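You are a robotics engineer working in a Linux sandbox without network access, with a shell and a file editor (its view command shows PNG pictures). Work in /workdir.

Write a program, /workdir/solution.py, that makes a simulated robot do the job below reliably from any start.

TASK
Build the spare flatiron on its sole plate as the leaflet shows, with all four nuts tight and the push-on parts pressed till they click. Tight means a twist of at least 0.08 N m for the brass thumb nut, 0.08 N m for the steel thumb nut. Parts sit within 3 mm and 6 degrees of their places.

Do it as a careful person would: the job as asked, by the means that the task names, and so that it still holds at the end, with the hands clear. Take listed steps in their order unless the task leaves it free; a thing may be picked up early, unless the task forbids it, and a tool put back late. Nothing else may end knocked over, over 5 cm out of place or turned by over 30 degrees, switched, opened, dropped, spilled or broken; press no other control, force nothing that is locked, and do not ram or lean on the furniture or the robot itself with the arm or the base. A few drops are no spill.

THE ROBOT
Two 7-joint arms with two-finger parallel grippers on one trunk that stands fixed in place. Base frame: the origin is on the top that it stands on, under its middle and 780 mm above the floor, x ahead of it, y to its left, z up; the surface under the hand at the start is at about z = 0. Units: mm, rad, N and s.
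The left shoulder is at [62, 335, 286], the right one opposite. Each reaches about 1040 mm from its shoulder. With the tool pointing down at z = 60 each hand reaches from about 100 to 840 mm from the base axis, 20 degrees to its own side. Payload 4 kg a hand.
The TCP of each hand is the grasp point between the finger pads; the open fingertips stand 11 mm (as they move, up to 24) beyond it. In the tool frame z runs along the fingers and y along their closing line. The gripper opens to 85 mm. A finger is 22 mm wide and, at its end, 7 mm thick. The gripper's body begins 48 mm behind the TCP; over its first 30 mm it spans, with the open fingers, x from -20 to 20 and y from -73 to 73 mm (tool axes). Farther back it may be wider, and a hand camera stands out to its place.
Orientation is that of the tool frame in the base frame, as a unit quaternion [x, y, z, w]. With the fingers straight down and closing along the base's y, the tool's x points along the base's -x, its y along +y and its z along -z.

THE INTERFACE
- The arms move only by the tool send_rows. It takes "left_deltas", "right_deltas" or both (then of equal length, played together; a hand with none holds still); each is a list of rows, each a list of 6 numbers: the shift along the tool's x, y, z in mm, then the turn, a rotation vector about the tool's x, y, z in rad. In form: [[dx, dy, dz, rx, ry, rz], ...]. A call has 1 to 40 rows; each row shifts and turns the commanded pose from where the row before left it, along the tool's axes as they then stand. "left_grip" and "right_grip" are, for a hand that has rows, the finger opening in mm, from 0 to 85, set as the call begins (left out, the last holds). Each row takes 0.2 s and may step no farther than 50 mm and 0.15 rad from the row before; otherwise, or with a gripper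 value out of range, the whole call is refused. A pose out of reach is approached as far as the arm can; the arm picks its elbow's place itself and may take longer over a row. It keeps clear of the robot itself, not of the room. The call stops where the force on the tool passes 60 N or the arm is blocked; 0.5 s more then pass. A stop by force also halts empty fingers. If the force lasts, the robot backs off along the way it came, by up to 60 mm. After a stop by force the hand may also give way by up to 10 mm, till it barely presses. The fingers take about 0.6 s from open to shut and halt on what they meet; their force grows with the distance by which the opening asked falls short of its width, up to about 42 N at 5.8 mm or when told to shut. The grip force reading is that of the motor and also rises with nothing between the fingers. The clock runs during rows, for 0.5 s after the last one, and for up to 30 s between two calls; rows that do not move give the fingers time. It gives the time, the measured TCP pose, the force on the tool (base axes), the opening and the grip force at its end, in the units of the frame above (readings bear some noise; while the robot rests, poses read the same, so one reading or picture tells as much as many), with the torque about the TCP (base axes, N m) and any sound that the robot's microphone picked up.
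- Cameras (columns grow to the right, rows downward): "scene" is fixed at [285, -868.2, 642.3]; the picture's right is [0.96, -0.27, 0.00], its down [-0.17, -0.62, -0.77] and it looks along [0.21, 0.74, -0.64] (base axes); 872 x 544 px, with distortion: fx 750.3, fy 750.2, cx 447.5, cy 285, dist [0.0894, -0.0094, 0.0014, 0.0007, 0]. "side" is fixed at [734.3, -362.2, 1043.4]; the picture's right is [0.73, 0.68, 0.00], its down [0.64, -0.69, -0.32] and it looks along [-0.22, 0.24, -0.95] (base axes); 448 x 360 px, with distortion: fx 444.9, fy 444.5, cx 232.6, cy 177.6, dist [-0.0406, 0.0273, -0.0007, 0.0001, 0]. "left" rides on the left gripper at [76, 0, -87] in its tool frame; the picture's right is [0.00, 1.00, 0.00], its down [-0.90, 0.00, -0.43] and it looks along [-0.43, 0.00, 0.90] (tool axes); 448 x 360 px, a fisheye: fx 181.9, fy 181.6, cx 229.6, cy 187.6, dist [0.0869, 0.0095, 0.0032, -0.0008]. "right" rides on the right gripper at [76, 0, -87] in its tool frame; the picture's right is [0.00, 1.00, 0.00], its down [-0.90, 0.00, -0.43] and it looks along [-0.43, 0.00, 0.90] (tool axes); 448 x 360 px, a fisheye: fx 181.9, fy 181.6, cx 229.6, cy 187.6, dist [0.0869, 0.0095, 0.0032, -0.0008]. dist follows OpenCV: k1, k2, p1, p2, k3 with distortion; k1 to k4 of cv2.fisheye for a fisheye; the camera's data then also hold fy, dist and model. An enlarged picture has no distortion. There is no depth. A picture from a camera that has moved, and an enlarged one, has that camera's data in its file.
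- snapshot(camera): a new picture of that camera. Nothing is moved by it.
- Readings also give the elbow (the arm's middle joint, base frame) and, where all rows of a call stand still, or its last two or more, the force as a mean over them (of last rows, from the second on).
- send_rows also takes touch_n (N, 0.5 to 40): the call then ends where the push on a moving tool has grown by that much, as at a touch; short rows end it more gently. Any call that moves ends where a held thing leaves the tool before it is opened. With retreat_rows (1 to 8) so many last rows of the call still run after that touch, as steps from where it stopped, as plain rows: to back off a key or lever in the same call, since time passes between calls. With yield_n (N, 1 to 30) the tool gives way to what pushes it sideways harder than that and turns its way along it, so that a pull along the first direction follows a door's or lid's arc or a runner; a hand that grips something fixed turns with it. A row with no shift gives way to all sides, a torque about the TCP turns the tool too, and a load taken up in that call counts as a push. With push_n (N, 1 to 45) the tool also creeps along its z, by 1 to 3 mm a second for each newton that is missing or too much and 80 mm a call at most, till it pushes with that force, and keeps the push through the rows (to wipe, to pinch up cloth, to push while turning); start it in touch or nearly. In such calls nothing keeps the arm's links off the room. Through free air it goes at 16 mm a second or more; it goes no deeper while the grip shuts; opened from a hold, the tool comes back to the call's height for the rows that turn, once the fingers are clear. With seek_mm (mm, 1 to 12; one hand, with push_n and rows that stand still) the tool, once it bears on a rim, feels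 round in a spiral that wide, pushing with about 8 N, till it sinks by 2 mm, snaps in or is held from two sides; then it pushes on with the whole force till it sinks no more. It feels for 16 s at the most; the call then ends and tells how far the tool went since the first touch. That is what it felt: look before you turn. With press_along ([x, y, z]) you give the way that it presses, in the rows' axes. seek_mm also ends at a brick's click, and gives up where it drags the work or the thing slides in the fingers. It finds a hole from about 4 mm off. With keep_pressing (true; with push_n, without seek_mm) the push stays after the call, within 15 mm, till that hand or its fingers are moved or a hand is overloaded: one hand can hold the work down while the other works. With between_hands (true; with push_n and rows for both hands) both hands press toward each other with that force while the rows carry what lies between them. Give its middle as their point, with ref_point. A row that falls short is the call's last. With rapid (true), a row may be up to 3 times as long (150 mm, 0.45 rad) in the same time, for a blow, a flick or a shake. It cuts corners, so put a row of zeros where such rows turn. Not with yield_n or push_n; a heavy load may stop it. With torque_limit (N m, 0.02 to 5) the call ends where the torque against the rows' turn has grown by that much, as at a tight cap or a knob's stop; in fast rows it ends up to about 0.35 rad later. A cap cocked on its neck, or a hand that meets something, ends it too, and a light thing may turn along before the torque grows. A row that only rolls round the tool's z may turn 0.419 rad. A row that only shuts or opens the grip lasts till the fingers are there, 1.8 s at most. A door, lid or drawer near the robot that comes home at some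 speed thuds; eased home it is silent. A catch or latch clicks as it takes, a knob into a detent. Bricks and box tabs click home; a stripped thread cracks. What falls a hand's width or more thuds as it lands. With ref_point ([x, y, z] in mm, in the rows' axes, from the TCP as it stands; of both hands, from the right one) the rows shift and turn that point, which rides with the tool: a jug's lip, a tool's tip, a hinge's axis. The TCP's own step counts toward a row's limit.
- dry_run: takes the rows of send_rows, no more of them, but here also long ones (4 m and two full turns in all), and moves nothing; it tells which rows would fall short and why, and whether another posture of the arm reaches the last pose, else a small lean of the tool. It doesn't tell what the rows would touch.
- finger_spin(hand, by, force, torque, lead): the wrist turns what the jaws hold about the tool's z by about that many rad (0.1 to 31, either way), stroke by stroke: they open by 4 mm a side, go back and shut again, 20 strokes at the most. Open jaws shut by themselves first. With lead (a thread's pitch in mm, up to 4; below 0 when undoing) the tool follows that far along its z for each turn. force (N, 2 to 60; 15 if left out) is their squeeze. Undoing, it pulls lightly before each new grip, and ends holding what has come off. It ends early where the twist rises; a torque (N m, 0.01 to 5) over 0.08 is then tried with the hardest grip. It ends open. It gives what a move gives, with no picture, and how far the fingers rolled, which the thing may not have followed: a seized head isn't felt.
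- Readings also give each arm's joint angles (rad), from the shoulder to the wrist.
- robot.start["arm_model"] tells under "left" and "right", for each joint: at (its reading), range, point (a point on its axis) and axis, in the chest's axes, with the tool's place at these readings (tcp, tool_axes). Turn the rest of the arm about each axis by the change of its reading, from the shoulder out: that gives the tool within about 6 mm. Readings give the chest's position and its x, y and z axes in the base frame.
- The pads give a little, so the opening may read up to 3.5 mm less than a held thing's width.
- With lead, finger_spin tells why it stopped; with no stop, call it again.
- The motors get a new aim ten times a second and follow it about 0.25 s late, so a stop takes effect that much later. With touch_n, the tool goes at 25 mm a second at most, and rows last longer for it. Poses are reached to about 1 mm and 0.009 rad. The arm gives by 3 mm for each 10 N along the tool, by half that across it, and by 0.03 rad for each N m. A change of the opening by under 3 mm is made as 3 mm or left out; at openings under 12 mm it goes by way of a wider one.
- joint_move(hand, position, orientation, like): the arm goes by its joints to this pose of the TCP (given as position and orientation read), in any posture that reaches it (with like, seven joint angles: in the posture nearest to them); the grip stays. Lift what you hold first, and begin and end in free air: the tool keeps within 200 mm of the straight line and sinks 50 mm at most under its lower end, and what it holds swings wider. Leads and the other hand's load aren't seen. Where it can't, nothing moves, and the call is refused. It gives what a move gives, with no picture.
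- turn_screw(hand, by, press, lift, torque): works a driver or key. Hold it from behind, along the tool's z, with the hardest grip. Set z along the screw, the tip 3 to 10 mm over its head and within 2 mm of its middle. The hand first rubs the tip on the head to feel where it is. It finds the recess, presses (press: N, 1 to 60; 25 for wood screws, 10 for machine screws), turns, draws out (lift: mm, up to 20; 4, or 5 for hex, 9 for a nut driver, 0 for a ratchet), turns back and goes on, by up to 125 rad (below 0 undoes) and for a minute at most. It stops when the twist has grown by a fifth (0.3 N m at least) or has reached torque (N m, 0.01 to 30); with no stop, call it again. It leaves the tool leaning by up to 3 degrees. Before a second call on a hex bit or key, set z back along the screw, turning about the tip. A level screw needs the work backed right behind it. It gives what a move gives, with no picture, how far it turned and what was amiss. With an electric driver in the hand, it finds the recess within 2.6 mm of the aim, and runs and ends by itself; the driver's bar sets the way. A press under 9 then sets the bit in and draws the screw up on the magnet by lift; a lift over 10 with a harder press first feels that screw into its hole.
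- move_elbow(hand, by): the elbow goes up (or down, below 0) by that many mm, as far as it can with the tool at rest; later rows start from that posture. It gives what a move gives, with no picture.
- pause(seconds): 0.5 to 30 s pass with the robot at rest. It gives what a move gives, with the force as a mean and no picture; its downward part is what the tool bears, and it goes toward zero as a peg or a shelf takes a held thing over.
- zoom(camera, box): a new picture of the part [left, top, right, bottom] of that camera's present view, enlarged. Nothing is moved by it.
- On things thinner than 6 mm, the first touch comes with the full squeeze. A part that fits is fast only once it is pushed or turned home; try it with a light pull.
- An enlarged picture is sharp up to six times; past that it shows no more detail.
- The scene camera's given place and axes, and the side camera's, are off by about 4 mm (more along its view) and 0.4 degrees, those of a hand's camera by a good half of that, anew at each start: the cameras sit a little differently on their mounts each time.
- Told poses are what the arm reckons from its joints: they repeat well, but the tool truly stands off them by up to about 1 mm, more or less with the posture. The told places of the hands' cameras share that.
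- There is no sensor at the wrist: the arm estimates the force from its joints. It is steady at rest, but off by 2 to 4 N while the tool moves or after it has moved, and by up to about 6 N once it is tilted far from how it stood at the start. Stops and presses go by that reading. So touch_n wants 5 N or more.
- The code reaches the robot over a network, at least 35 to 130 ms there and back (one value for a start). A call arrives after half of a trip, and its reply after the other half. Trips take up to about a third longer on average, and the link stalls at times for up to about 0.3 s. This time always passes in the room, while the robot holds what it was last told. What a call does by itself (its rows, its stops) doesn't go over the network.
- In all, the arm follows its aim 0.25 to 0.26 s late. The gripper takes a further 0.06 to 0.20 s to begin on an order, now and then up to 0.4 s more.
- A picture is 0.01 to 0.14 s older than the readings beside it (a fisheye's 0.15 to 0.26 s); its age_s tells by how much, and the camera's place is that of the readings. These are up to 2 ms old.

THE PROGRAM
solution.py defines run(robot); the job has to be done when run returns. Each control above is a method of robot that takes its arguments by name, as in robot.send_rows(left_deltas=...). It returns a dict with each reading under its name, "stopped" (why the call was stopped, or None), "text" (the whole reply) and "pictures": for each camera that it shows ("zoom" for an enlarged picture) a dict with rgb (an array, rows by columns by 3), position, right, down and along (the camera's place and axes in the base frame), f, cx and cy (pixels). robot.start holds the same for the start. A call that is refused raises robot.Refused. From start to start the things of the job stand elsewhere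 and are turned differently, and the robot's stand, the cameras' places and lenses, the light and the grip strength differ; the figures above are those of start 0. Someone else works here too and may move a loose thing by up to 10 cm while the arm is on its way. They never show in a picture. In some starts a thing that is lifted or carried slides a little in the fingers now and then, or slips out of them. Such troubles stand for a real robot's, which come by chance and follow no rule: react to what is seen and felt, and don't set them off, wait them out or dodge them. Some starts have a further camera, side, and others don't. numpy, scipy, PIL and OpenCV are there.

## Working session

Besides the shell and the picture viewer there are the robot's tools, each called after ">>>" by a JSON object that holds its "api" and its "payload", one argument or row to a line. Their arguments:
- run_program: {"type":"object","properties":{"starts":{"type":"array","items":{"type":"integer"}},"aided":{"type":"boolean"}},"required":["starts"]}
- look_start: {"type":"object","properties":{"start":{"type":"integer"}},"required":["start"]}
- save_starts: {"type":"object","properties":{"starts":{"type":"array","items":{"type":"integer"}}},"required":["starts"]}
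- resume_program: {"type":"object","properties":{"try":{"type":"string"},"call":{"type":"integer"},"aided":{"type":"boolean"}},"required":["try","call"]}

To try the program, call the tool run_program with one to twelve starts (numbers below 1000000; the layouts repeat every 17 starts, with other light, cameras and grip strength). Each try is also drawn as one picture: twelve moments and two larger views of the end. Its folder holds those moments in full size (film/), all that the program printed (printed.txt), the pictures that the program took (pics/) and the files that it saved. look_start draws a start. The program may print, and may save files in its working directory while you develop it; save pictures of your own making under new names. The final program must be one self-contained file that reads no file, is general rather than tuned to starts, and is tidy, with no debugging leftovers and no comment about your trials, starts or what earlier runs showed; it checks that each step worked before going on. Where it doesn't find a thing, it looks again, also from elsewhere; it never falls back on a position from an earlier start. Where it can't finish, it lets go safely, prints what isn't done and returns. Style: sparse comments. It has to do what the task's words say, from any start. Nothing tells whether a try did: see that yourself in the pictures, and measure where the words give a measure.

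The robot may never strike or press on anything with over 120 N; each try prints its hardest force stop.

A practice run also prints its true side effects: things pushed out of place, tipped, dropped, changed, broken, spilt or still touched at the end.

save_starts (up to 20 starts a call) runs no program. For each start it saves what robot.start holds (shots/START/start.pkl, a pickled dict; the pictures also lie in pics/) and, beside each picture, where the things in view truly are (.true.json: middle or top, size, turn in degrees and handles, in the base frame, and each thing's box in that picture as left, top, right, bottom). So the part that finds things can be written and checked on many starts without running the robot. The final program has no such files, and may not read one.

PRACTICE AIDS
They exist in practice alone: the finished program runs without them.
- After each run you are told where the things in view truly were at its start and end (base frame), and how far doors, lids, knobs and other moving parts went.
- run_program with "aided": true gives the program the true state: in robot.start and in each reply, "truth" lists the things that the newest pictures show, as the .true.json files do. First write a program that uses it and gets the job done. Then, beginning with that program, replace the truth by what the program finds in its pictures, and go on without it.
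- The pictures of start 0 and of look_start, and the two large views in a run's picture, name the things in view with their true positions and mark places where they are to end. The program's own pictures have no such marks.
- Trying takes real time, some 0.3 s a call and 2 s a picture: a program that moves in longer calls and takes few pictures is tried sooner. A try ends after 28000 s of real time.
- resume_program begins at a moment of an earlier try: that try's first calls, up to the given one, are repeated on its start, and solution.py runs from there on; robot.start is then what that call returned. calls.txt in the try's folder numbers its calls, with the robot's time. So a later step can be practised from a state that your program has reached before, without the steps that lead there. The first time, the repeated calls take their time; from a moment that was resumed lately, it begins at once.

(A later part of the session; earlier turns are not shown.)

```bash
cd /workdir; cat src/d_arm.py src/e_plan.py
```

```text
PITCH = np.arctan2(0.4307, 0.9025)
MOUNT = pose(np.array([Y, [-np.cos(PITCH), 0, -np.sin(PITCH)], [-np.sin(PITCH), 0, np.cos(PITCH)]]).T, (75.7, 0, -86.8))
PAD_HALF, PAD_THICK, PAD_LENGTH = 11.0, 6.6, 37.5
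SWIVELS = rad(np.arange(-60, 61, 15))


class Trouble(Exception):
    """Something went wrong that a fresh look and another try may mend."""


class NoWay(Trouble):
    """The arm cannot get to a pose."""


class Hopeless(Exception):
    """The job cannot go on."""


def tip(width):
    """How far the fingertips stand beyond the TCP at this opening."""
    return 11 + np.sqrt(57.27 ** 2 - (width / 2 - 5.78) ** 2) - np.sqrt(57.27 ** 2 - 36.72 ** 2)


@lru_cache(None)
def pads(width):
    """The pads' edges, as the hand's camera sees them."""
    a, r, half = np.linspace(0, np.pi / 2, 5), 4.7, 10.92
    corner = np.c_[half - r + r * np.cos(a), r * np.sin(a) - r]
    outline = np.vstack([[[-half, -PAD_LENGTH], [half, -PAD_LENGTH]], corner, corner[::-1] * [-1, 1]])
    at, inner = pose(turn(X, np.pi / 2), (0, 0, tip(width))), width / 2 + 0.15
    shape = Shape(0.7).prism(outline, -inner - 6.55, -inner, at=at).prism(outline, inner, inner + 6.55, at=at)
    y, z = np.abs(shape.edges[:, 1]), shape.edges[:, 2] - tip(width)
    shape.edges = shape.edges[(z > -30) & ((y < inner + 6.4) | (z > -7))]
    return shape


@lru_cache(None)
def finger_screen(width):
    shape, end = Shape(50), tip(width)
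    for side in (1, -1):
        shape.prism(oblong(11, 3.3, 0.1, 1) + [0, side * (width / 2 + 3.3)], end - 38, end)
        shape.prism(oblong(7.5, 4, 0.1, 1) + [0, side * (width / 2 + 10)], end - 38, end - 6)
        shape.prism(oblong(17, 16, 0.1, 1) + [0, side * (width / 2 + 16)], -80, end - 37)
    return shape.prism(oblong(20, 35, 0.1, 1), -85, -47)


@lru_cache(None)
def gripper_balls(width, shut):
    """Balls (x, y, z, r) that fill the hand at an opening, with the fingers as long as they get at `shut`."""
    h, end = width / 2, tip(width)
    rim = [(x, 0) for x in np.linspace(-PAD_HALF, PAD_HALF, 7)] + [(x, z) for x in (PAD_HALF, -PAD_HALF) for z in (5, 11, 19, 28, 37)]
    balls = [(x, h + y, tip(shut) - z, 0) for x, z in rim for y in (0, PAD_THICK)]
    balls += [(x, h + 3.3, tip(shut) - z, 3.3) for x in np.linspace(-7.7, 7.7, 5) for z in (3.3, 9, 16, 24, 33)]
    balls += [(x, h + 11, end - z, 2.7) for x in (-5, 0, 5) for z in (8.5, 16, 24, 32)]
    heel, pivot = np.array([h + 25.7, end - 51]), np.array([30.6, -83.1])
    knuckle = pivot + 0.556 * turn(Z, rad(-56))[:2, :2] @ (heel - pivot)
    toe, root = np.array([h + 7.8, end - 44.7]), np.array([12.7, -76.6])
    for side in (1, -1):
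        balls += [(side * 7, *(heel + t * (knuckle - heel)), 7.5 + 3 * t) for t in (0, 0.33, 0.66, 1)]
        balls += [(side * 7, *(knuckle - [2, 13]), 10.5)]
        balls += [(side * x, *(toe + t * (root - toe)), 6.5) for t, x in ((0, 8.5), (0.2, 9), (0.4, 13), (0.7, 13))]
        balls += [(side * 4, *(toe + heel) / 2, 7)]
    balls += [(0, 18, -60, 12), (0, 22, -85, 20), (62, 25, -150, 28)]
    balls += [(x, -y, z, r) for x, y, z, r in balls]
    balls += [(0, 0, -60, 12), (-44, 0, -94, 19), (-44, 0, -108, 19), (81, 0, -98, 22), (0, 0, -130, 42)]
    return np.array(balls + [(0, 0, z, 46) for z in range(-170, -320, -35)])


def zyz(R, bend):
    """Angles about z, y and z that make up R; bend picks the sign of the middle one."""
    return (np.arctan2(bend * R[..., 1, 2], bend * R[..., 0, 2]), bend * np.arccos(np.clip(R[..., 2, 2], -1, 1)),
            np.arctan2(bend * R[..., 2, 1], -bend * R[..., 2, 0]))


class Rig:
    """The robot's calls and its latest readings."""

    def __init__(self, robot):
        self.robot, self.now, self.clicks = robot, robot.start, 0
        self.arms = [Arm(self, side) for side in ('right', 'left')]

    def call(self, name, **args):
        reply = getattr(self.robot, name)(**args)
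        trace(name, args, reply)  #dev
        if 'left_position' in reply:
            self.now = reply
        self.clicks += any(word in str(reply.get('heard')) for word in ('snap', 'click'))
        return reply


class Arm:
    def __init__(self, rig, side):
        self.rig, self.side = rig, side
        start, model = rig.now, rig.now['arm_model'][side]
        joints = np.array(model['point'])
        self.chest = np.array(start['chest axes']).T
        self.shoulder = start['chest position'] + self.chest @ [*joints[0, :2], joints[1, 2]]
        links = np.diff([*joints[1::2], model['tcp']], axis=0)
        self.upper, self.fore, self.hand = np.linalg.norm(links, axis=1)
        self.senses = np.ones(7)
        self.senses[::2] = np.sign(np.sum(np.array(model['axis'])[::2] * [Z, *links], 1))
        self.limits = np.array(model['range'])
        self.aim, self.mount, self.lens = self.pose, MOUNT, start['pictures'][side]

    def reading(self, name):
        return np.array(self.rig.now[f'{self.side}_{name}'])

    @property
    def pose(self):
        return pose(Rotation.from_quat(self.reading('orientation')).as_matrix(), self.reading('position'))

    @property
    def width(self):
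        return float(self.reading('width'))

    def solve(self, poses, swivels=SWIVELS):
        """For each pose, swivel and wrist bend: joint angles, their room to the limits, and the elbow and wrist."""
        R = (self.chest.T @ poses[:, :3, :3])[:, None]
        wrist = ((poses[:, :3, 3] - self.shoulder) @ self.chest)[:, None] - self.hand * R[..., 2]
        d = np.linalg.norm(wrist, axis=-1, keepdims=True)
        line = wrist / d
        across = unit(np.cross(Z, line))
        along = np.minimum((self.upper ** 2 - self.fore ** 2 + d * d) / (2 * d), self.upper - 0.01)
        s = np.asarray(swivels)[..., None]
        elbow = along * line + np.sqrt(self.upper ** 2 - along ** 2) * (np.cos(s) * np.cross(line, across) + np.sin(s) * across)
        u, f = unit(elbow), unit(wrist - elbow)
        n = unit(np.cross(u, f))
        upper, fore = (np.stack([np.cross(n, v), n, v], -1) for v in (u, f))
        a1, a2, a3 = zyz(upper, np.where(upper[..., 2, 0] < 0, 1, -1))
        a4 = np.arccos(np.clip(np.sum(u * f, -1), -1, 1))
        rest = np.swapaxes(fore, -1, -2) @ R @ turn(Z, np.pi)
        q = np.concatenate([np.stack([a1, a2, a3, a4, a5, a6, a7], -1) * self.senses
                            for a5, a6, a7 in (zyz(rest, 1), zyz(rest, -1))], 1)
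        room = np.minimum(q - self.limits[:, 0], self.limits[:, 1] - q).min(-1)
        room = np.minimum(room, np.tile(a4, 2) - 0.2)
        room = np.where(d[..., 0] < self.upper + self.fore, room, -1)
        elbow, wrist = (np.tile(np.broadcast_to(v, u.shape), (1, 2, 1)) @ self.chest.T + self.shoulder for v in (elbow, wrist))
        return q, room, elbow, wrist

    def rows(self, poses, step):
        rows, A = [], self.aim
        for B in poses:
            w, d = rotvec(A[:3, :3].T @ B[:3, :3]), B[:3, 3] - A[:3, 3]
            n = max(1, int(np.ceil(max(np.linalg.norm(d) / step, np.linalg.norm(w) / 0.145) - 1e-6)))
            rows += [[*map(float, d @ A[:3, :3] @ turn(w * i / n) / n), *map(float, w / n)] for i in range(n)]
            A = B
        return rows

    def can_follow(self, poses):
        """Whether the arm, as it stands, can go along these poses."""
        rows, A = [], self.aim
        for B in thinned(np.array(poses), 14):
            rows.append([*map(float, (B[:3, 3] - A[:3, 3]) @ A[:3, :3]), *map(float, rotvec(A[:3, :3].T @ B[:3, :3]))])
            A = B
        return 'short' not in self.rig.call('dry_run', **{f'{self.side}_deltas': rows})['text']

    def move(self, *poses, grip=None, step=45.0, still=0, loaded=False, **options):
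        rows = self.rows(poses, step) + [[0.0] * 6] * still
        if grip is not None:
            options[f'{self.side}_grip'] = float(np.clip(grip, 0, 85))
        pieces = int(np.ceil(len(rows) / 40))
        for k in range(pieces):
            piece = rows[k * len(rows) // pieces:(k + 1) * len(rows) // pieces]
            reply = self.rig.call('send_rows', **{f'{self.side}_deltas': piece}, **options)
            if reply['stopped']:
                break
        self.aim = poses[-1] if poses else self.aim
        if reply['stopped'] or not loaded:
            self.follow(reply['stopped'] or 'push_n' in options)
        return reply

    def follow(self, lost=False):
        """Keep the reckoning of the commanded pose in step with the readings."""
        now = self.pose
        distance, twist = apart(self.aim, now)
        share = 1 if lost or distance > 2 or twist > 0.03 else 0.3
        self.aim = moved(self.aim, share * (now - self.aim)[:3, 3], share * rotvec(now[:3, :3] @ self.aim[:3, :3].T))

    def grip(self, width):
        return self.move(grip=width, still=1)

    def press(self, forces):
        """Pushes down with each force in turn, steering the side load to nothing, till something clicks."""
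        rest, zero = self.aim, self.reading('contact_force')
        load, give, clicks = np.zeros(3), 0.33, self.rig.clicks
        slant = -0.14 * unit((rest[:3, 3] - self.shoulder) * [1, 1, 0]) - Z
        for force in forces:
            depth = np.clip((force - load[2]) * give, 0, 8)
            reply = self.move(moved(self.aim, depth * slant + load * [0.12, 0.12, 0]), step=1.5, still=2, loaded=True)
            load = self.reading('contact_force') - zero
            say('  press', force, load, (self.aim - rest)[:3, 3], (self.pose - rest)[:3, 3], self.width)  #dev
            if self.rig.clicks > clicks or reply['stopped'] or self.pose[2, 3] < rest[2, 3] - 12:
                break
            if load[2] > 8:
                give = np.clip((self.aim - self.pose)[2, 3] / -load[2], 0.15, 0.55)
        self.move(pose(rest[:3, :3], np.r_[rest[:2, 3], self.pose[2, 3]]), step=4, still=1)

    def roll(self, start, by, rate, grip):
        """From the start pose, turns the hand about its own axis once the fingers have moved; gives how far."""
        n = int(np.ceil(abs(by) / rate))
        rows = [[0.0] * 6] + self.rows([start], 5) + [[0.0] * 5 + [float(by / n)]] * n
        reply = self.rig.call('send_rows', **{f'{self.side}_deltas': rows, f'{self.side}_grip': float(grip)})
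        self.aim = start @ pose(turn(Z, by))
        self.follow(reply['stopped'])
        if reply['stopped']:
            raise Trouble(reply['stopped'])
        return by + wrap(rotvec(start[:3, :3].T @ self.pose[:3, :3])[2] - by)

    def raise_elbow(self, height):
        sag = height - self.reading('elbow')[2]
        if sag > 30:
            self.rig.call('move_elbow', hand=self.side, by=float(sag))
            self.follow()

    def swing_to(self, T, like):
        """Goes by the joints, in a posture like the given one or else in any; tells whether it got there."""
        place = dict(position=T[:3, 3].tolist(), orientation=Rotation.from_matrix(T[:3, :3]).as_quat().tolist())
        for posture in (dict(like=like.tolist()), {}):
            try:
                self.rig.call('joint_move', hand=self.side, **place, **posture)
            except self.rig.robot.Refused as error:
                say('REFUSED', self.side, self.reading('position'), self.reading('joint angles'), T[:3, 3], posture and like, error)  #dev
                continue
            self.aim = T
            self.follow()
            return apart(T, self.pose)[0] < 10
        return False

    def look(self, point, radius):
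        """An enlarged picture of what lies round the point, or None if it is out of view."""
        lens = View(self.lens, self.pose @ self.mount)
        middle, half = lens.project(point), max(radius / lens.grain(point), 16)
        if not lens.inside(middle, 8) or angle(point - lens.eye, lens.camera[:3, 2]) > 1.05:
            return None
        box = np.clip(np.r_[middle - half, middle + half], 0, np.tile(lens.rgb.shape[1::-1], 2))
        picture = self.rig.call('zoom', camera=self.side, box=[int(round(b)) for b in box])['pictures']['zoom']
        tool = pose(Rotation.from_matrix((told_camera(picture) @ inv(MOUNT))[:3, :3]).as_matrix(), self.reading('position'))
        view = View(picture, tool @ self.mount, [(finger_screen(round(self.width)), tool, 0.6)])
        view.tool, view.subject = tool, point
        view.width, view.side = self.width, self.side  #dev
        return view

    def calibrate(self):
        """Finds where the camera sits on the hand, from pictures of the fingers."""
        shots = []
        for width in (85, 55, 25):
            self.move(grip=width, still=5)
            for side in (1, -1):
                view = self.look(carry(self.pose, [0, side * (width / 2 + 3), tip(width) - 12]), 24)
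                view.screens = []
                shots.append((view, pads(width)))
        gone = np.zeros(6)
        for reach in (4, 3, 2.5, 2, 1.5, 1, 0.7, 0.5, 0.4, 0.3):
            mount = moved(MOUNT, gone[:3], gone[3:])
            found = []
            for view, shape in shots:
                view.camera = mount
                found.append(edge_gaps(shape, np.eye(4), [view], reach, ()))
            points, normals, gaps, weight, worth = map(np.concatenate, zip(*found))
            J = -np.c_[normals, np.cross(points - mount[:3, 3], normals)]
            prior, d = 1 / np.r_[[5.0] * 3, [0.004 if reach < 1.2 else 1e-4] * 3] ** 2, np.zeros(6)
            for _ in range(4):
                w = weight * worth / (1 + ((gaps - J @ d) / (reach / 3)) ** 2)
                d = np.linalg.solve(J.T @ (J * w[:, None]) + np.diag(prior), J.T @ (w * gaps) - prior * gone)
            gone += d
        self.mount = moved(MOUNT, gone[:3], gone[3:])
        say('calibration', self.side, gone[:3], np.degrees(gone[3:]), weight.mean())  #dev
        return weight.mean() > 0.3


PITCHES = rad(np.array([0, 12, -12, 23, -23, 33, -33, 39, -39, 45, -45, 51, -51, 56, -56]))
HEADINGS = rad(np.arange(0, 360, 15))
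SLACK, GAP = 10, 1.0


def lifted(T, height):
    return moved(T, (0, 0, height))


def backed(T, distance):
    return T @ shift(0, 0, -distance)


def between(A, B, long_way, step):
    """Poses from A to B, two to a row, with the hand's lean and heading changing evenly."""
    leans = [swing(-Z, T[:3, 2]) for T in (A, B)]
    a, b = (heading(S.T @ T[:3, 0]) for S, T in zip(leans, (A, B)))
    d = wrap(b - a)
    d -= long_way * np.copysign(2 * np.pi, d)
    u, v = map(rotvec, leans)
    n = int(max(np.linalg.norm((B - A)[:3, 3]) / step, (abs(d) + np.linalg.norm(v - u)) / 0.135)) + 1
    return np.array([pose(turn(u + t * (v - u)) @ downward(a + t * d), (A + t * (B - A))[:3, 3])
                     for t in np.linspace(0, 1, 2 * n + 1)])


def arch(heights):
    """The lowest concave line over these heights."""
    out, k = np.array(heights, float), np.arange(len(heights))
    for i in k:
        for j in k[i + 2:]:
            out[i:j] = np.maximum(out[i:j], np.interp(k[i:j], [i, j], [heights[i], heights[j]]))
    return out


def leaning(kind, R, way):
    """Which way is up, in the part's axes, as a hand that points this way lets it go to end turned to R.

    A small part that is stood up, or a nut that is laid down, may still lean toward a slanted hand: it drops level by itself.
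    """
    most = np.arctan2(kind.size[:2].min(), kind.size[2]) / 2
    most = most * (not kind.large) if R[2, 2] > 0.9 else (np.pi / 4 - most) * (kind.fit == 'screw' and R[2, 2] > -0.5)
    return turn(unit(np.cross(way, R[2])), np.clip(angle(-way, R[2]) - 0.5, 0, most)) @ R[2]


class Grasp:
    def __init__(self, body, hold, T, merit):
        self.body, self.hold, self.merit = body, hold, merit
        self.inner = inv(body.pose) @ T
        self.opening = min(hold.width + SLACK, 85)
        self.arm = self.goal = None

    @property
    def spin(self):
        """The turn about a round part's axis that makes like grasps on it the same."""
        if self.body.kind.turns:
            return np.eye(4)
        way = self.inner[:3, 2]
        return pose(turn(Z, -heading(way if np.hypot(*way[:2]) > 0.02 else self.inner[:3, 1])))

    @property
    def pose(self):
        return self.body.pose @ self.inner

    @property
    def tips(self):
        """The corners of the fingertips, in the part's frame."""
        width = self.hold.width
        return carry(self.inner, [(x, y * width / 2, tip(width)) for x in (PAD_HALF, -PAD_HALF) for y in (1, -1)])


class World:
    """The board, all that is known to stand on or round it, and the ways between."""

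    def __init__(self, arms, T):
        self.arms, self.board, self.bodies, self.shunned = arms, Body(BOARD, T), [], []
        hx, hy = BOARD_HALF + [5, 10]
        behind = Shape(500).loft([ring(oblong(260, 150, 1, 1) + [0, hy + 175], -9),
                                  ring(oblong(260, 90, 1, 1) + [0, hy + 235], 310)])
        behind.prism(oblong(150, hy + 200, 1, 1) + [hx + 220, 200], -9, 110)
        behind.prism(oblong(200, 150, 1, 1) + [hx - 50, hy + 220], -9, 110)
        self.behind = Body(Kind('surroundings', behind, []), T)
        post = Kind('arm base', Shape(500).lathe([(58, 0), (58, 340)], n=12), [])
        self.posts = [Body(post, shift(*arm.shoulder[:2], 0)) for arm in arms]

    @property
    def floors(self):
        """The heights of the table, the board and the rests on it."""
        return self.board.pose[2, 3] + np.array([-BOARD_THICKNESS, 0, SOLE_THICKNESS])

    def floor(self, points, margin=1.2):
        local = carry(inv(self.board.pose), points)
        top = self.board.pose[2, 3]
        return np.where((np.abs(local[..., :2]) < BOARD_HALF + margin).all(-1), top, top - BOARD_THICKNESS)

    def clearance(self, poses, balls, skip=(), cap=8.0, bodies=None):
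        """For each pose, how far the balls that ride with it stay from everything."""
        points = carry_all(poses, balls[:, :3]) if balls.ndim == 2 else balls[..., :3]
        radii = np.broadcast_to(balls[..., 3], points.shape[:2])
        gaps = np.full(radii.shape, float(cap))
        for body in [self.board, self.behind, *self.posts, *self.bodies] if bodies is None else bodies:
            if body in skip:
                continue
            if body is self.board:
                gaps = np.minimum(gaps, points[..., 2] - radii - body.pose[2, 3] + BOARD_THICKNESS)
            corners = carry(body.pose, body.shape.corners)
            near = points[..., 2] - radii < corners[:, 2].max() + cap
            for k in (0, 1):
                near &= (points[..., k] + radii > corners[:, k].min() - cap) & (points[..., k] - radii < corners[:, k].max() + cap)
            if near.any():
                gaps[near] = np.minimum(gaps[near], body.shape.distance(carry(inv(body.pose), points[near])) - radii[near])
        return gaps.min(1)

    def postures(self, arm, poses):
        """The best joint angles for each pose, and their merit (below 0: none will do)."""
        q, room, elbow, wrist = arm.solve(poses)
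        merit = np.minimum(room, 0.55) + 0.45 - 0.22 * np.abs(np.tile(SWIVELS, 2)) - 0.12 * (q[..., 5] < 0)
        merit -= np.maximum(0, 0.3 - np.abs(q[..., 5]))
        good = room > 0.09
        links = [wrist[good] + t * (elbow - wrist)[good] for t in (0.2, 0.45, 0.7, 1)] + [(elbow[good] + arm.shoulder) / 2]
        balls = np.concatenate([np.stack(links, 1), np.full((good.sum(), 5, 1), 65.0)], -1)
        good[good] = (self.clearance(None, balls, bodies=[self.behind]) > 0) & (balls[..., 2].min(1) > 170)
        merit = np.where(good, np.maximum(merit, 0.01), -1)
        i, k = np.arange(len(poses)), merit.argmax(1)
        return q[i, k], merit[i, k], elbow[i, k]

    def shunning(self, arm, poses, reach):
        """For each pose, the penalty for being like ones that were tried before."""
        penalty = np.zeros(len(poses))
        for other, T, weight in self.shunned:
            alike = (np.linalg.norm((poses - T)[:, :3, 3], axis=1) < reach) & (np.sum(poses[:, :3, :3] * T[:3, :3], (1, 2)) > 2.75)
            penalty += weight * alike * (other is arm)
        return penalty

    def perch(self, arm, T):
        """T, shifted level toward or from the shoulder as far as it takes to be well within reach."""
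        inward = unit((arm.shoulder - T[:3, 3]) * [1, 1, 0])
        poses = np.array([moved(T, d * inward) for d in (0, 40, -40, 80, -80, 120, -120, 170, -170, 220)])
        return poses[np.minimum(self.postures(arm, poses)[1], 0.6).argmax()]

    def route(self, arm, goal, balls, skip, step):
        """Paths from the hand to the goal, as low as is safe, the likelier first."""
        options = []
        for long_way in (0, 1):
            path = between(arm.aim, goal, long_way, step)
            room = arm.solve(path, SWIVELS[3:6])[1]
            room = room[:, :3] if arm.reading('joint angles')[5] > 0 else room[:, 3:]
            q7 = arm.solve(path, [0.0])[0][:, 0, 6]
            jumps = np.abs(np.diff(q7)).max() > 2
            options.append((jumps + (room.max(1).min() < 0.05) + 0.5 * long_way, path))
        for _, path in sorted(options, key=lambda o: o[0]):
            raises, lows = np.r_[0:100:10, 100:260:25], (carry_all(path, balls[:, :3])[..., 2] - balls[:, 3]).min(1)
            tight = np.stack([(lows + h < self.floors[1] + 26) | (self.clearance(shift(0, 0, h) @ path, balls, skip, 15) < 14)
                              for h in raises], 1)
            need = np.where(tight, np.r_[raises[1:], raises[-1]], 0).max(1)
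            need = np.maximum(need, np.maximum(np.r_[need[1:], 0], np.r_[0, need[:-1]]))
            over = [lifted(T, h) for T, h in zip(path, arch(need))][::2]
            yield over[:1] * (3 if need[0] else 0) + over[1:] + ([over[-1], over[-1], goal] if need[-1] else [])

    def grasps(self, body, wanted, shallow):
        """Ways to pinch the body. For the way the hand points, wanted(hold, way) gives the way that will be up
        when it is let go (both in the part's axes), or None; shallow weighs against fingertips below the part then."""
        R, found = body.pose[:3, :3], []
        for hold in body.kind.holds:
            if hold.line is None:
                level = unit(np.cross(Z, R[:, 2]) if abs(R[2, 2]) < 0.999 else np.cross(R[:, 2], X))
                lines = [turn(R[:, 2], a) @ level for a in HEADINGS]
            else:
                lines = [R @ hold.line, -R @ hold.line]
            for line in lines:
                if abs(line[2]) > 0.55:
                    continue
                down = unit(line * line[2] - Z)
                ways = [turn(line, a) @ down for a in PITCHES]
                if abs(line @ R[:, 2]) < 0.01 and body.tilt < 0.7:
                    ways = [-R[:, 2]] + [w for w in ways if angle(w, -R[:, 2]) > 0.05]
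                for way in ways:
                    up = wanted(hold, way @ R)
                    if up is not None:
                        found += self.pad_places(body, hold, np.c_[np.cross(line, way), line, way], up, shallow)
        return found

    def pad_places(self, body, hold, R, up, shallow):
        """For a hand turned to R, the best depth at each offset along the pads' width."""
        middle = carry(body.pose, hold.middle)
        x, _, z = ((carry(body.pose, hold.patch) - middle) @ R).T
        s, e = np.meshgrid(np.arange(-12, 12.1, 2), np.arange(-2, 14.1, 0.5), indexing='ij')
        inside = (np.abs(x - s[..., None]) < PAD_HALF - 0.4) & (z < e[..., None] - 0.2)
        n = np.maximum(inside.sum(-1), 1)
        mx, mz = inside @ x / n, inside @ z / n
        cover = np.sqrt(12 * np.maximum(inside @ (x * x + z * z) / n - mx * mx - mz * mz, 0))
        bite = np.minimum(e - mz, PAD_HALF - np.abs(mx - s))
        ends = [(a, side * (hold.width / 2 + b), 0) for a in (-PAD_HALF, 0, PAD_HALF) for side in (1, -1)
                for b in (0, SLACK / 2, SLACK / 2 + PAD_THICK)]
        ends += [(a, side * (hold.width / 2 + SLACK / 2 + 13.7), -5.8) for a in (-7.7, 7.7) for side in (1, -1)]
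        ends = middle + (np.stack([s, 0 * s, e], -1)[..., None, :] + ends) @ R.T
        sink = (body.shape.corners @ up).min() - (carry(inv(body.pose), ends) @ up).min(-1)
        good = (ends[..., 2] - self.floor(ends) > GAP).all(-1) & (cover > 3.5) & (bite > 1.1)
        merit = np.minimum(cover, 16) / 4 + np.minimum(bite, 5) / 1.5 - np.abs(s) / 15 - e / 50
        merit = np.where(good, merit - shallow * np.maximum(sink + GAP, 0), -99)
        return [Grasp(body, hold, pose(R, middle + R @ [s[i, j], 0, e[i, j] - tip(hold.width)]), merit[i, j])
                for i, j in enumerate(merit.argmax(1)) if merit[i, j] > 0]

    def rate(self, arm, poses, grasp, skip=(), lift=0.0):
        """The merit of standing at each pose with the fingers parted (-99: not possible)."""
        merit = self.postures(arm, poses)[1]
        good = merit > 0
        above = np.array([lifted(T, lift) if lift else backed(T, 45) for T in poses[good]]).reshape(-1, 4, 4)
        merit[good] = np.minimum(merit[good], self.postures(arm, above)[1])
        good = merit > 0
        poses, width, free = poses[good], grasp.hold.width, np.zeros(len(poses))
        balls = gripper_balls(grasp.opening, width)
        gaps = [self.clearance(poses, gripper_balls(width, width), [self.board, grasp.body], 5),
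                self.clearance(poses, balls[balls[:, 3] > 5], bodies=[self.board]) - 2]
        for back in (0, 4, 10, 20, 35):
            gaps.append(self.clearance(backed(poses, back), balls, [self.board, *skip], 5))
            gaps.append(np.where(self.clearance(backed(poses, back), balls, bodies=[self.board]) > 0.5, 5, 0))
        free[good] = np.min(gaps, 0)
        return np.where(good & (free > 0.6), 4 * merit + 2 * np.sqrt(np.maximum(free, 0)), -99)

    def best_goal(self, arm, grasp, goals, lift):
        """The merit of the best pose among goals(grasp), and that pose."""
        places, bonus = goals(grasp)
        merits = self.rate(arm, places @ grasp.inner, grasp, [grasp.body], lift) + bonus
        return merits.max(), places[merits.argmax()]

    def choose(self, grasps, goals, active, lift):
        """The best of the grasps, with an arm and a goal; goals(grasp) gives poses of the part and their bonus."""
        options = []
        for arm in self.arms:
            for hold in dict.fromkeys(g.hold for g in grasps):
                same = [g for g in grasps if g.hold is hold]
                poses = np.array([g.pose for g in same])
                for g, T, merit in zip(same, poses, self.rate(arm, poses, same[0]) - self.shunning(arm, poses, 25)):
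                    if merit > -50:
                        ease = (arm is active) * (1.2 - 0.35 * apart(arm.aim, T)[1]) - 1.2 * angle(T[:3, 2], -Z)
                        ease += 2.5 * (arm is self.arms[0])
                        options.append((g.merit + merit + ease, arm, g))
        best, seen = (-50, None), {}
        for merit, arm, g in sorted(options, key=lambda o: -o[0]):
            if merit + 8.5 < best[0] or len(seen) > 200:
                break
            key = arm.side, ((g.spin @ g.inner).round(2) + 0.0).tobytes()
            if key not in seen:
                worth, goal = self.best_goal(arm, g, goals, lift)
                seen[key] = worth, goal @ inv(g.spin)
            if merit + seen[key][0] > best[0]:
                best = merit + seen[key][0], (g, arm, seen[key][1] @ g.spin)
        if best[1] is None:
            return None
        g, g.arm, g.goal = best[1]
        return g
```

```bash
cd /workdir; cat src/g_scout.py src/z_run.py; cat dev/x5.py; cat dev/build.py
```

```text
class Mover:
    """Takes the hands about, one at a time; held is the grasp in the active one."""

    def __init__(self, rig, world):
        self.rig, self.world, self.active, self.held = rig, world, None, None

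    def park(self, arm):
        side = np.sign(arm.shoulder[1])
        T = pose(downward(side * 0.4), arm.shoulder + [290, side * 120, 65])
        if apart(arm.aim, T)[0] > 20:
            self.travel(arm, T)

    def take_over(self, arm):
        if arm is not self.active:
            for other in self.rig.arms:
                if other is not arm:
                    self.park(other)
            self.active = arm

    def outline(self, *widths):
        """Balls that fill the hand at these openings and between them, and what it holds."""
        low, high = (4 * round(f(widths) / 4) for f in (min, max))
        balls = [gripper_balls(width, width) for width in {low, (low + high) / 2, high}]
        if self.held:
            points = carry(inv(self.held.inner), self.held.body.kind.balls[:, :3])
            balls.append(np.c_[points, np.ones(len(points))])
        return np.vstack(balls)

    @property
    def load(self):
        return [self.held.body] if self.held else []

    def travel(self, arm, goal, grip=None, still=0):
        """Takes the hand to the goal: straight if that is near and free, else over whatever lies between."""
        balls = self.outline(arm.width, arm.width if grip is None else grip)
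        options = dict(grip=grip, step=24 if self.held else 45, still=still)
        self.mind_elbow(arm)
        length, twist = apart(arm.aim, goal)
        if length < 140 and twist < 0.45:
            if self.world.clearance(between(arm.aim, goal, 0, 8), balls, self.load).min() > 4 and arm.can_follow([goal]):
                return self.go(arm, goal, **options)
        if grip is not None and abs(grip - arm.width) > 3:
            raised = np.array([lifted(arm.aim, h) for h in range(0, 150, 10)])
            k = np.argmax(self.world.clearance(raised, balls) > 4)
            if k:
                self.go(arm, raised[k], step=20)
        posture = self.world.postures(arm, goal[None])[0][0]
        change = np.abs(posture - arm.reading('joint angles'))
        if abs(posture[1]) < 0.3:
            change[:3] *= 0.4
        ways = [self.glide, self.leap] if self.held or change.max() < 1.0 else [self.leap, self.glide]
        if not any(way(arm, goal, balls, **options) for way in ways):
            self.world.shunned.append((arm, goal, 3))
            raise NoWay('the arm found no way')

    def glide(self, arm, goal, balls, **options):
        for path in self.world.route(arm, goal, balls, self.load, options['step']):
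            if arm.can_follow(path):
                self.go(arm, *path, **options)
                return True
        return False

    def leap(self, arm, goal, balls, still, **options):
        """Goes up, across by the joints, and down again."""
        height = 60 + max(carry(b.pose, b.shape.corners)[:, 2].max() for b in self.world.bodies if b not in self.load)
        start, end = (self.world.perch(arm, lifted(T, max(0, height - (carry(T, balls[:, :3])[:, 2] - balls[:, 3]).min())))
                      for T in (arm.aim, goal))
        return (self.glide(arm, start, balls, **options)
                and arm.swing_to(end, self.world.postures(arm, goal[None])[0][0])
                and self.glide(arm, goal, balls, still=still, **options))

    def mind_elbow(self, arm):
        arm.raise_elbow(self.world.postures(arm, arm.aim[None])[2][0, 2])

    def holding(self):
        return self.held is not None and self.active.width > max(self.held.hold.width - 9, self.held.hold.width / 2)

    def go(self, arm, *poses, **options):
        reply = arm.move(*poses, **options)
        if self.held and not self.holding():
            raise Trouble('the part left the fingers')
        if reply['stopped'] or apart(arm.pose, poses[-1])[0] > 6:
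            raise Trouble(reply['stopped'] or 'the hand fell short')

    def vantage(self, arm, hover, offsets, width):
        """Of the poses at these offsets (hand's axes) from the hover, those that the hand can take."""
        poses = np.array([lifted(T, max(0, hover[2, 3] - T[2, 3])) for T in (hover @ shift(*o) for o in offsets)])
        free = self.world.clearance(poses, self.outline(width), self.load)
        return poses[(self.world.postures(arm, poses)[1] > 0) & (free > 5)]


class Scout(Mover):
    """Keeps track of the board with its jig, the iron as far as it is built, and the loose parts."""

    def __init__(self, rig):
        super().__init__(rig, World(rig.arms, sight_board(rig)))
        self.sole, self.jig = Body(SOLE, self.world.board.pose @ SOLE_PLACE), Body(JIG, self.world.board.pose)
        self.iron, self.leads, self.gains, self.surveys, self.misses = [self.sole], [], np.ones(3), 0, []
        self.world.bodies = self.fixed

    def prepare(self):
        """Calibrates each hand's camera, over the board if the fingers do not stand out where the hand is."""
        for arm in self.rig.arms:
            if not arm.calibrate():
                self.take_over(arm)
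                self.travel(arm, pose(downward(0), carry(self.world.board.pose, (0, -30, 220))))
                if not arm.calibrate():
                    raise Hopeless(f'the {arm.side} camera does not show the fingers')

    @property
    def fixed(self):
        return [self.jig, *self.iron]

    @property
    def loose(self):
        return [body for body in self.world.bodies if body not in self.fixed]

    def screens(self, *but):
        return [(BOARD.shape, self.world.board.pose, -1)] + [(b.shape, b.pose, 0.3) for b in self.world.bodies if b not in but]

    def look(self, arm, point, radius):
        view = arm.look(point, radius)
        if view:
            view.gains = self.gains
        return [view] if view else []

    def plan_stereo(self, point, distance, axis):
        """An arm and two poses that show the point from well apart, and from along the axis; rather ones not yet tried."""
        leans = [turn(turn(Z, a) @ X, tilt) for tilt in (0.15, 0.35, 0.55) for a in HEADINGS[::2]]
        poses = np.array([pose(L @ downward(a), point) for L in leans for a in HEADINGS[::2]]) @ shift(-20, 0, -distance)
        rays = unit((poses @ MOUNT)[:, :3, 3] - point)
        sight = np.concatenate([point + rays[:, None] * np.arange(30, 150, 10)[:, None], np.full((len(rays), 12, 1), 12)], -1)
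        worth = self.world.clearance(None, sight, cap=0) / 5 - 3 * np.arccos(rays[:, 2]) ** 2
        worth += 6 * np.minimum(np.abs(rays @ axis), 0.62) - 99 * (self.world.clearance(poses, gripper_balls(85, 0), cap=20) < 15)
        pairs = 6 * np.minimum(np.arccos(np.clip(rays @ rays.T, -1, 1)), 0.8)
        pairs -= 0.5 * np.arccos(np.clip(poses[:, :3, 0] @ poses[:, :3, 0].T, -1, 1))
        options = []
        for arm in self.rig.arms:
            merit = self.world.postures(arm, poses)[1]
            merit = np.where(merit > 0, merit, -99) + worth - self.world.shunning(arm, poses, 0.4 * distance)
            way = np.array([0.3 * twist + length / 500 for length, twist in (apart(arm.aim, T) for T in poses)])
            total = pairs + merit + (merit - way)[:, None] + 0.6 * (arm is self.active) + 0.6 * (arm is self.rig.arms[0])
            options.append((total.max(), arm, poses[list(np.unravel_index(total.argmax(), total.shape))]))
        return max(options, key=lambda o: o[0])

    def stereo(self, point, radius, distance, axis=(0, 0, 0)):
        """Two enlarged pictures of the place, or none."""
        for _ in range(4):
            merit, arm, poses = self.plan_stereo(point, distance, axis)
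            if merit < -50:
                distance += 40
                continue
            self.take_over(arm)
            try:
                views = []
                for T in poses:
                    self.travel(arm, T, grip=85, still=3)
                    views += self.look(arm, point, radius)
                    self.world.shunned.append((arm, T, 0.7))
                return views
            except NoWay:
                continue
        return []

    def survey(self):
        """Looks over the board and round it; each time with other, and more, views."""
        world, views, more = self.world, [], min(self.surveys, 2)
        self.surveys += 1
        low, high = -BOARD_HALF - [70 + 50 * more, 65], BOARD_HALF + [70 + 50 * more, 20]
        for i, x in enumerate(np.linspace(low[0] + 110, high[0] - 110, 4 + more)):
            for y in np.linspace(high[1] - 110 + 25 * more, low[1] + 115 - 25 * more, 2 + (more > 0))[::(-1) ** i]:
                views += self.stereo(carry(world.board.pose, (x, y, 0)), 125, 235)
        fits = [fit(BOARD.shape, T, views, (20, 14, 10, 7, 4, 3, 2, 1, 1), [20, 20, 0.3, 1e-4, 1e-4, 0.03])
                for T in [world.board.pose, self.sole.pose @ inv(SOLE_PLACE)][:self.surveys]]
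        score, T = max(((support(BOARD.shape, T, views), T) for T in fits), key=lambda f: f[0])
        if score < 0.3:
            raise Trouble('the board is not where it was')
        self.displace([world.board, self.jig] + [world.behind, self.sole] * (self.surveys == 1), T @ inv(world.board.pose))
        self.gains = balance(views, T)
        for view in views:
            view.gains = self.gains
        say('survey', T[:3, 3], np.degrees(heading(T[:3, 0])), support(BOARD.shape, T, views), support(SOLE.shape, self.sole.pose, views), self.gains * 255)  #dev
        world.bodies, self.leads = self.fixed, []
        self.review(views, (low, high), self.lacking(self.fixed))

    @staticmethod
    def displace(bodies, change):
        for body in bodies:
            body.pose = change @ body.pose

    @staticmethod
    def lacking(bodies):
        return list(Counter(step.kind for step in LEAFLET.values()) - Counter(body.kind for body in bodies))

    def square(self, point, half):
        middle = carry(inv(self.world.board.pose), point)[:2]
        return middle - half, middle + half

    def forget(self, bodies):
        self.world.bodies, self.leads = ([b for b in known if b not in bodies] for known in (self.world.bodies, self.leads))

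    def review(self, views, region, kinds, hints=(), focus=(), bar=LIKELY):
        """Adds the parts of these kinds that the views show."""
        found, leads = search(views, self.world, list(dict.fromkeys(kinds)), region, hints, focus, bar)
        self.world.bodies += found
        self.leads += [] if focus else leads
        for body in found:
            body.sure = body.kind.large
        report('close' if focus else 'review', found, leads, views, self.screens(*found), hints)  #dev
        return found

    def look_round(self, point, kind, hints=()):
        """Renews what is known to lie within a hand's length of the point, seeking this kind of part and all lost ones."""
        views = self.stereo(point, 140, 230)
        if len(views) < 2:
            return
        hints = list(hints)
        for body in self.loose + self.leads:
            if np.linalg.norm(body.middle - point) < 125 and len(showing(views, body.middle, 5)) == 2:
                screens = self.screens(body)
                if body.kind is kind or body in self.loose and GONE > judged(
                        body.kind, refined(body, views, screens, self.world.floors, 3), views, screens).score:
                    hints.append(body)
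        self.forget(hints)
        self.review(views, self.square(point, 135), [kind, *self.lacking(self.world.bodies)], hints)
        for body in hints:
            body.sure = False
            self.leads += [body] * all(overlap(body, other) < 0.1 for other in self.loose + self.leads if other.kind is body.kind)

    def examine(self, body, bar):
        """Makes sure from close by what lies where the body was seen, and which way round; tells whether it is such a part."""
        point, lying = body.middle, body.kind.socket and abs(body.pose[2, 2]) < 0.7
        views = self.stereo(point, 50, 97, body.pose[:3, 2] * bool(lying))
        rivals = [b for b in self.loose + self.leads
                  if not b.sure and (np.linalg.norm(b.middle - point) < 12 or overlap(b, body) > 0.1)]
        self.forget(rivals)
        if len(views) < 2:
            return False
        others = [] if body.handled else self.lacking(b for b in self.world.bodies if b.sure or b in self.fixed)
        found = self.review(views, self.square(point, 45), [body.kind, *others], rivals, [point], bar)
        for part in [part for part in found if np.linalg.norm(part.middle - point) < 20]:
            wrong = upside_down(part, views) if part.kind.socket else part.kind is SPACER and part.tilt > np.pi / 2
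            part.sure = wrong is not None
            if wrong:
                part.pose = flipped(part.kind, part.pose)
        return any(part.kind is body.kind for part in found)

    def missed(self, body):
        return sum(np.linalg.norm(body.middle - point) < 12 for point in self.misses)

    def find(self, kind, seat, near):
        """A loose part of this kind, as seen from close by: one at the seat, or else rather one near the given point."""
        def at_seat(b):
            return b in self.loose and np.linalg.norm((b.middle - seat)[:2]) < 6

        for k, renew in enumerate([None, self.survey, partial(self.look_round, self.sole.middle, kind), self.survey, self.survey]):
            if renew:
                renew()
            for _ in range(8):
                options = [b for b in self.loose + self.leads if b.kind is kind and (b.sure or at_seat(b) or self.missed(b) < k + 2)]
                if not options:
                    break
                body = max(options, key=lambda b: (at_seat(b), b.sure, b in self.loose, b.score - 0.1 * self.missed(b)
                                                   + 0.1 * (np.linalg.norm(b.middle - near) < 90)))
                if body.sure:
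                    return body
                known = body in self.loose
                if kind.large or not self.examine(body, LIKELY - 0.02 * k):
                    self.forget([body])
                    self.misses.append(body.middle)
                    if known or kind.large:
                        self.look_round(body.middle, kind, [body])
        raise Hopeless(f'no {kind.name} is to be seen')


def sight_board(rig):
    """The board's rough pose, from all cameras; the hands draw aside if it does not show."""
    pictures = rig.robot.start['pictures']
    for _ in range(3):
        T = find_board([View(picture, told_camera(picture)) for picture in pictures.values()])
        if T is not None:
            return T
        for arm in rig.arms:
            arm.move(moved(arm.aim, (0, 60 * np.sign(arm.shoulder[1]), 40)), still=3)
        pictures = {name: rig.call('snapshot', camera=name)['pictures'][name] for name in pictures}
    raise Hopeless('the board is not to be seen')


def run(robot):
    rig, builder, reason = Rig(robot), None, None
    try:
        builder = Builder(rig)
        builder.prepare()
        for name in LEAFLET:
            checkpoint(name, builder)  #dev
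            builder.build(name)
    except Exception as error:
        reason = error
        say(traceback.format_exc())  #dev
    if builder:
        checkpoint('end', builder)  #dev
        builder.withdraw()
    left = [name for name in LEAFLET if not builder or name not in builder.built]
    print(f'Not done: {", ".join(left)} ({reason}).' if left else 'The iron is built.')
def run(robot):
    B = resumed(robot)
    if B is None:
        DEV['seen'] = robot.start.get('truth') or []
        B = Builder(Rig(robot)); B.prepare()
    try:
        for name in list(LEAFLET):
            if name in B.built: continue
            checkpoint(name, B)
            B.build(name)
        checkpoint('end', B)
        show('end', B.stereo(carry(B.sole.pose, (0, 0, 90)), 110, 170), [])
    except (Exception, Late) as e:
        say('FAILED', name, traceback.format_exc()); print('FAILED', name, repr(e)[:80])
    DEV['limit'] = 1e9
    B.withdraw()
    print(len(B.built), 'built')
"""build.py MAIN [state file]: solution.py = src + dev hooks + dev/MAIN.py ;  build.py final"""
import sys,glob,base64,re,os
src=''.join(open(f).read() for f in sorted(glob.glob('/workdir/src/[a-y]_*.py')))
if sys.argv[1]=='final':
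    out=''.join(l for l in (src+open('/workdir/src/z_run.py').read()).splitlines(True) if not l.rstrip().endswith('#dev'))
else:
    out=src+'\n\n'+open('/workdir/dev/hooks.py').read()+open('/workdir/dev/truth.py').read()
    out+=open('/workdir/src/z_run.py' if sys.argv[1]=='dev' else f'/workdir/dev/{sys.argv[1]}.py').read()
    if len(sys.argv)>2:
        out+=f"\nSTATE={base64.b64encode(open(sys.argv[2],'rb').read())!r}\nSTATE_CALL={int(sys.argv[3] if len(sys.argv)>3 else os.path.basename(sys.argv[2]).split('_')[1])}\n"
compile(out,'solution.py','exec'); open('/workdir/solution.py','w').write(out); print(len(out.splitlines()),'lines')
```

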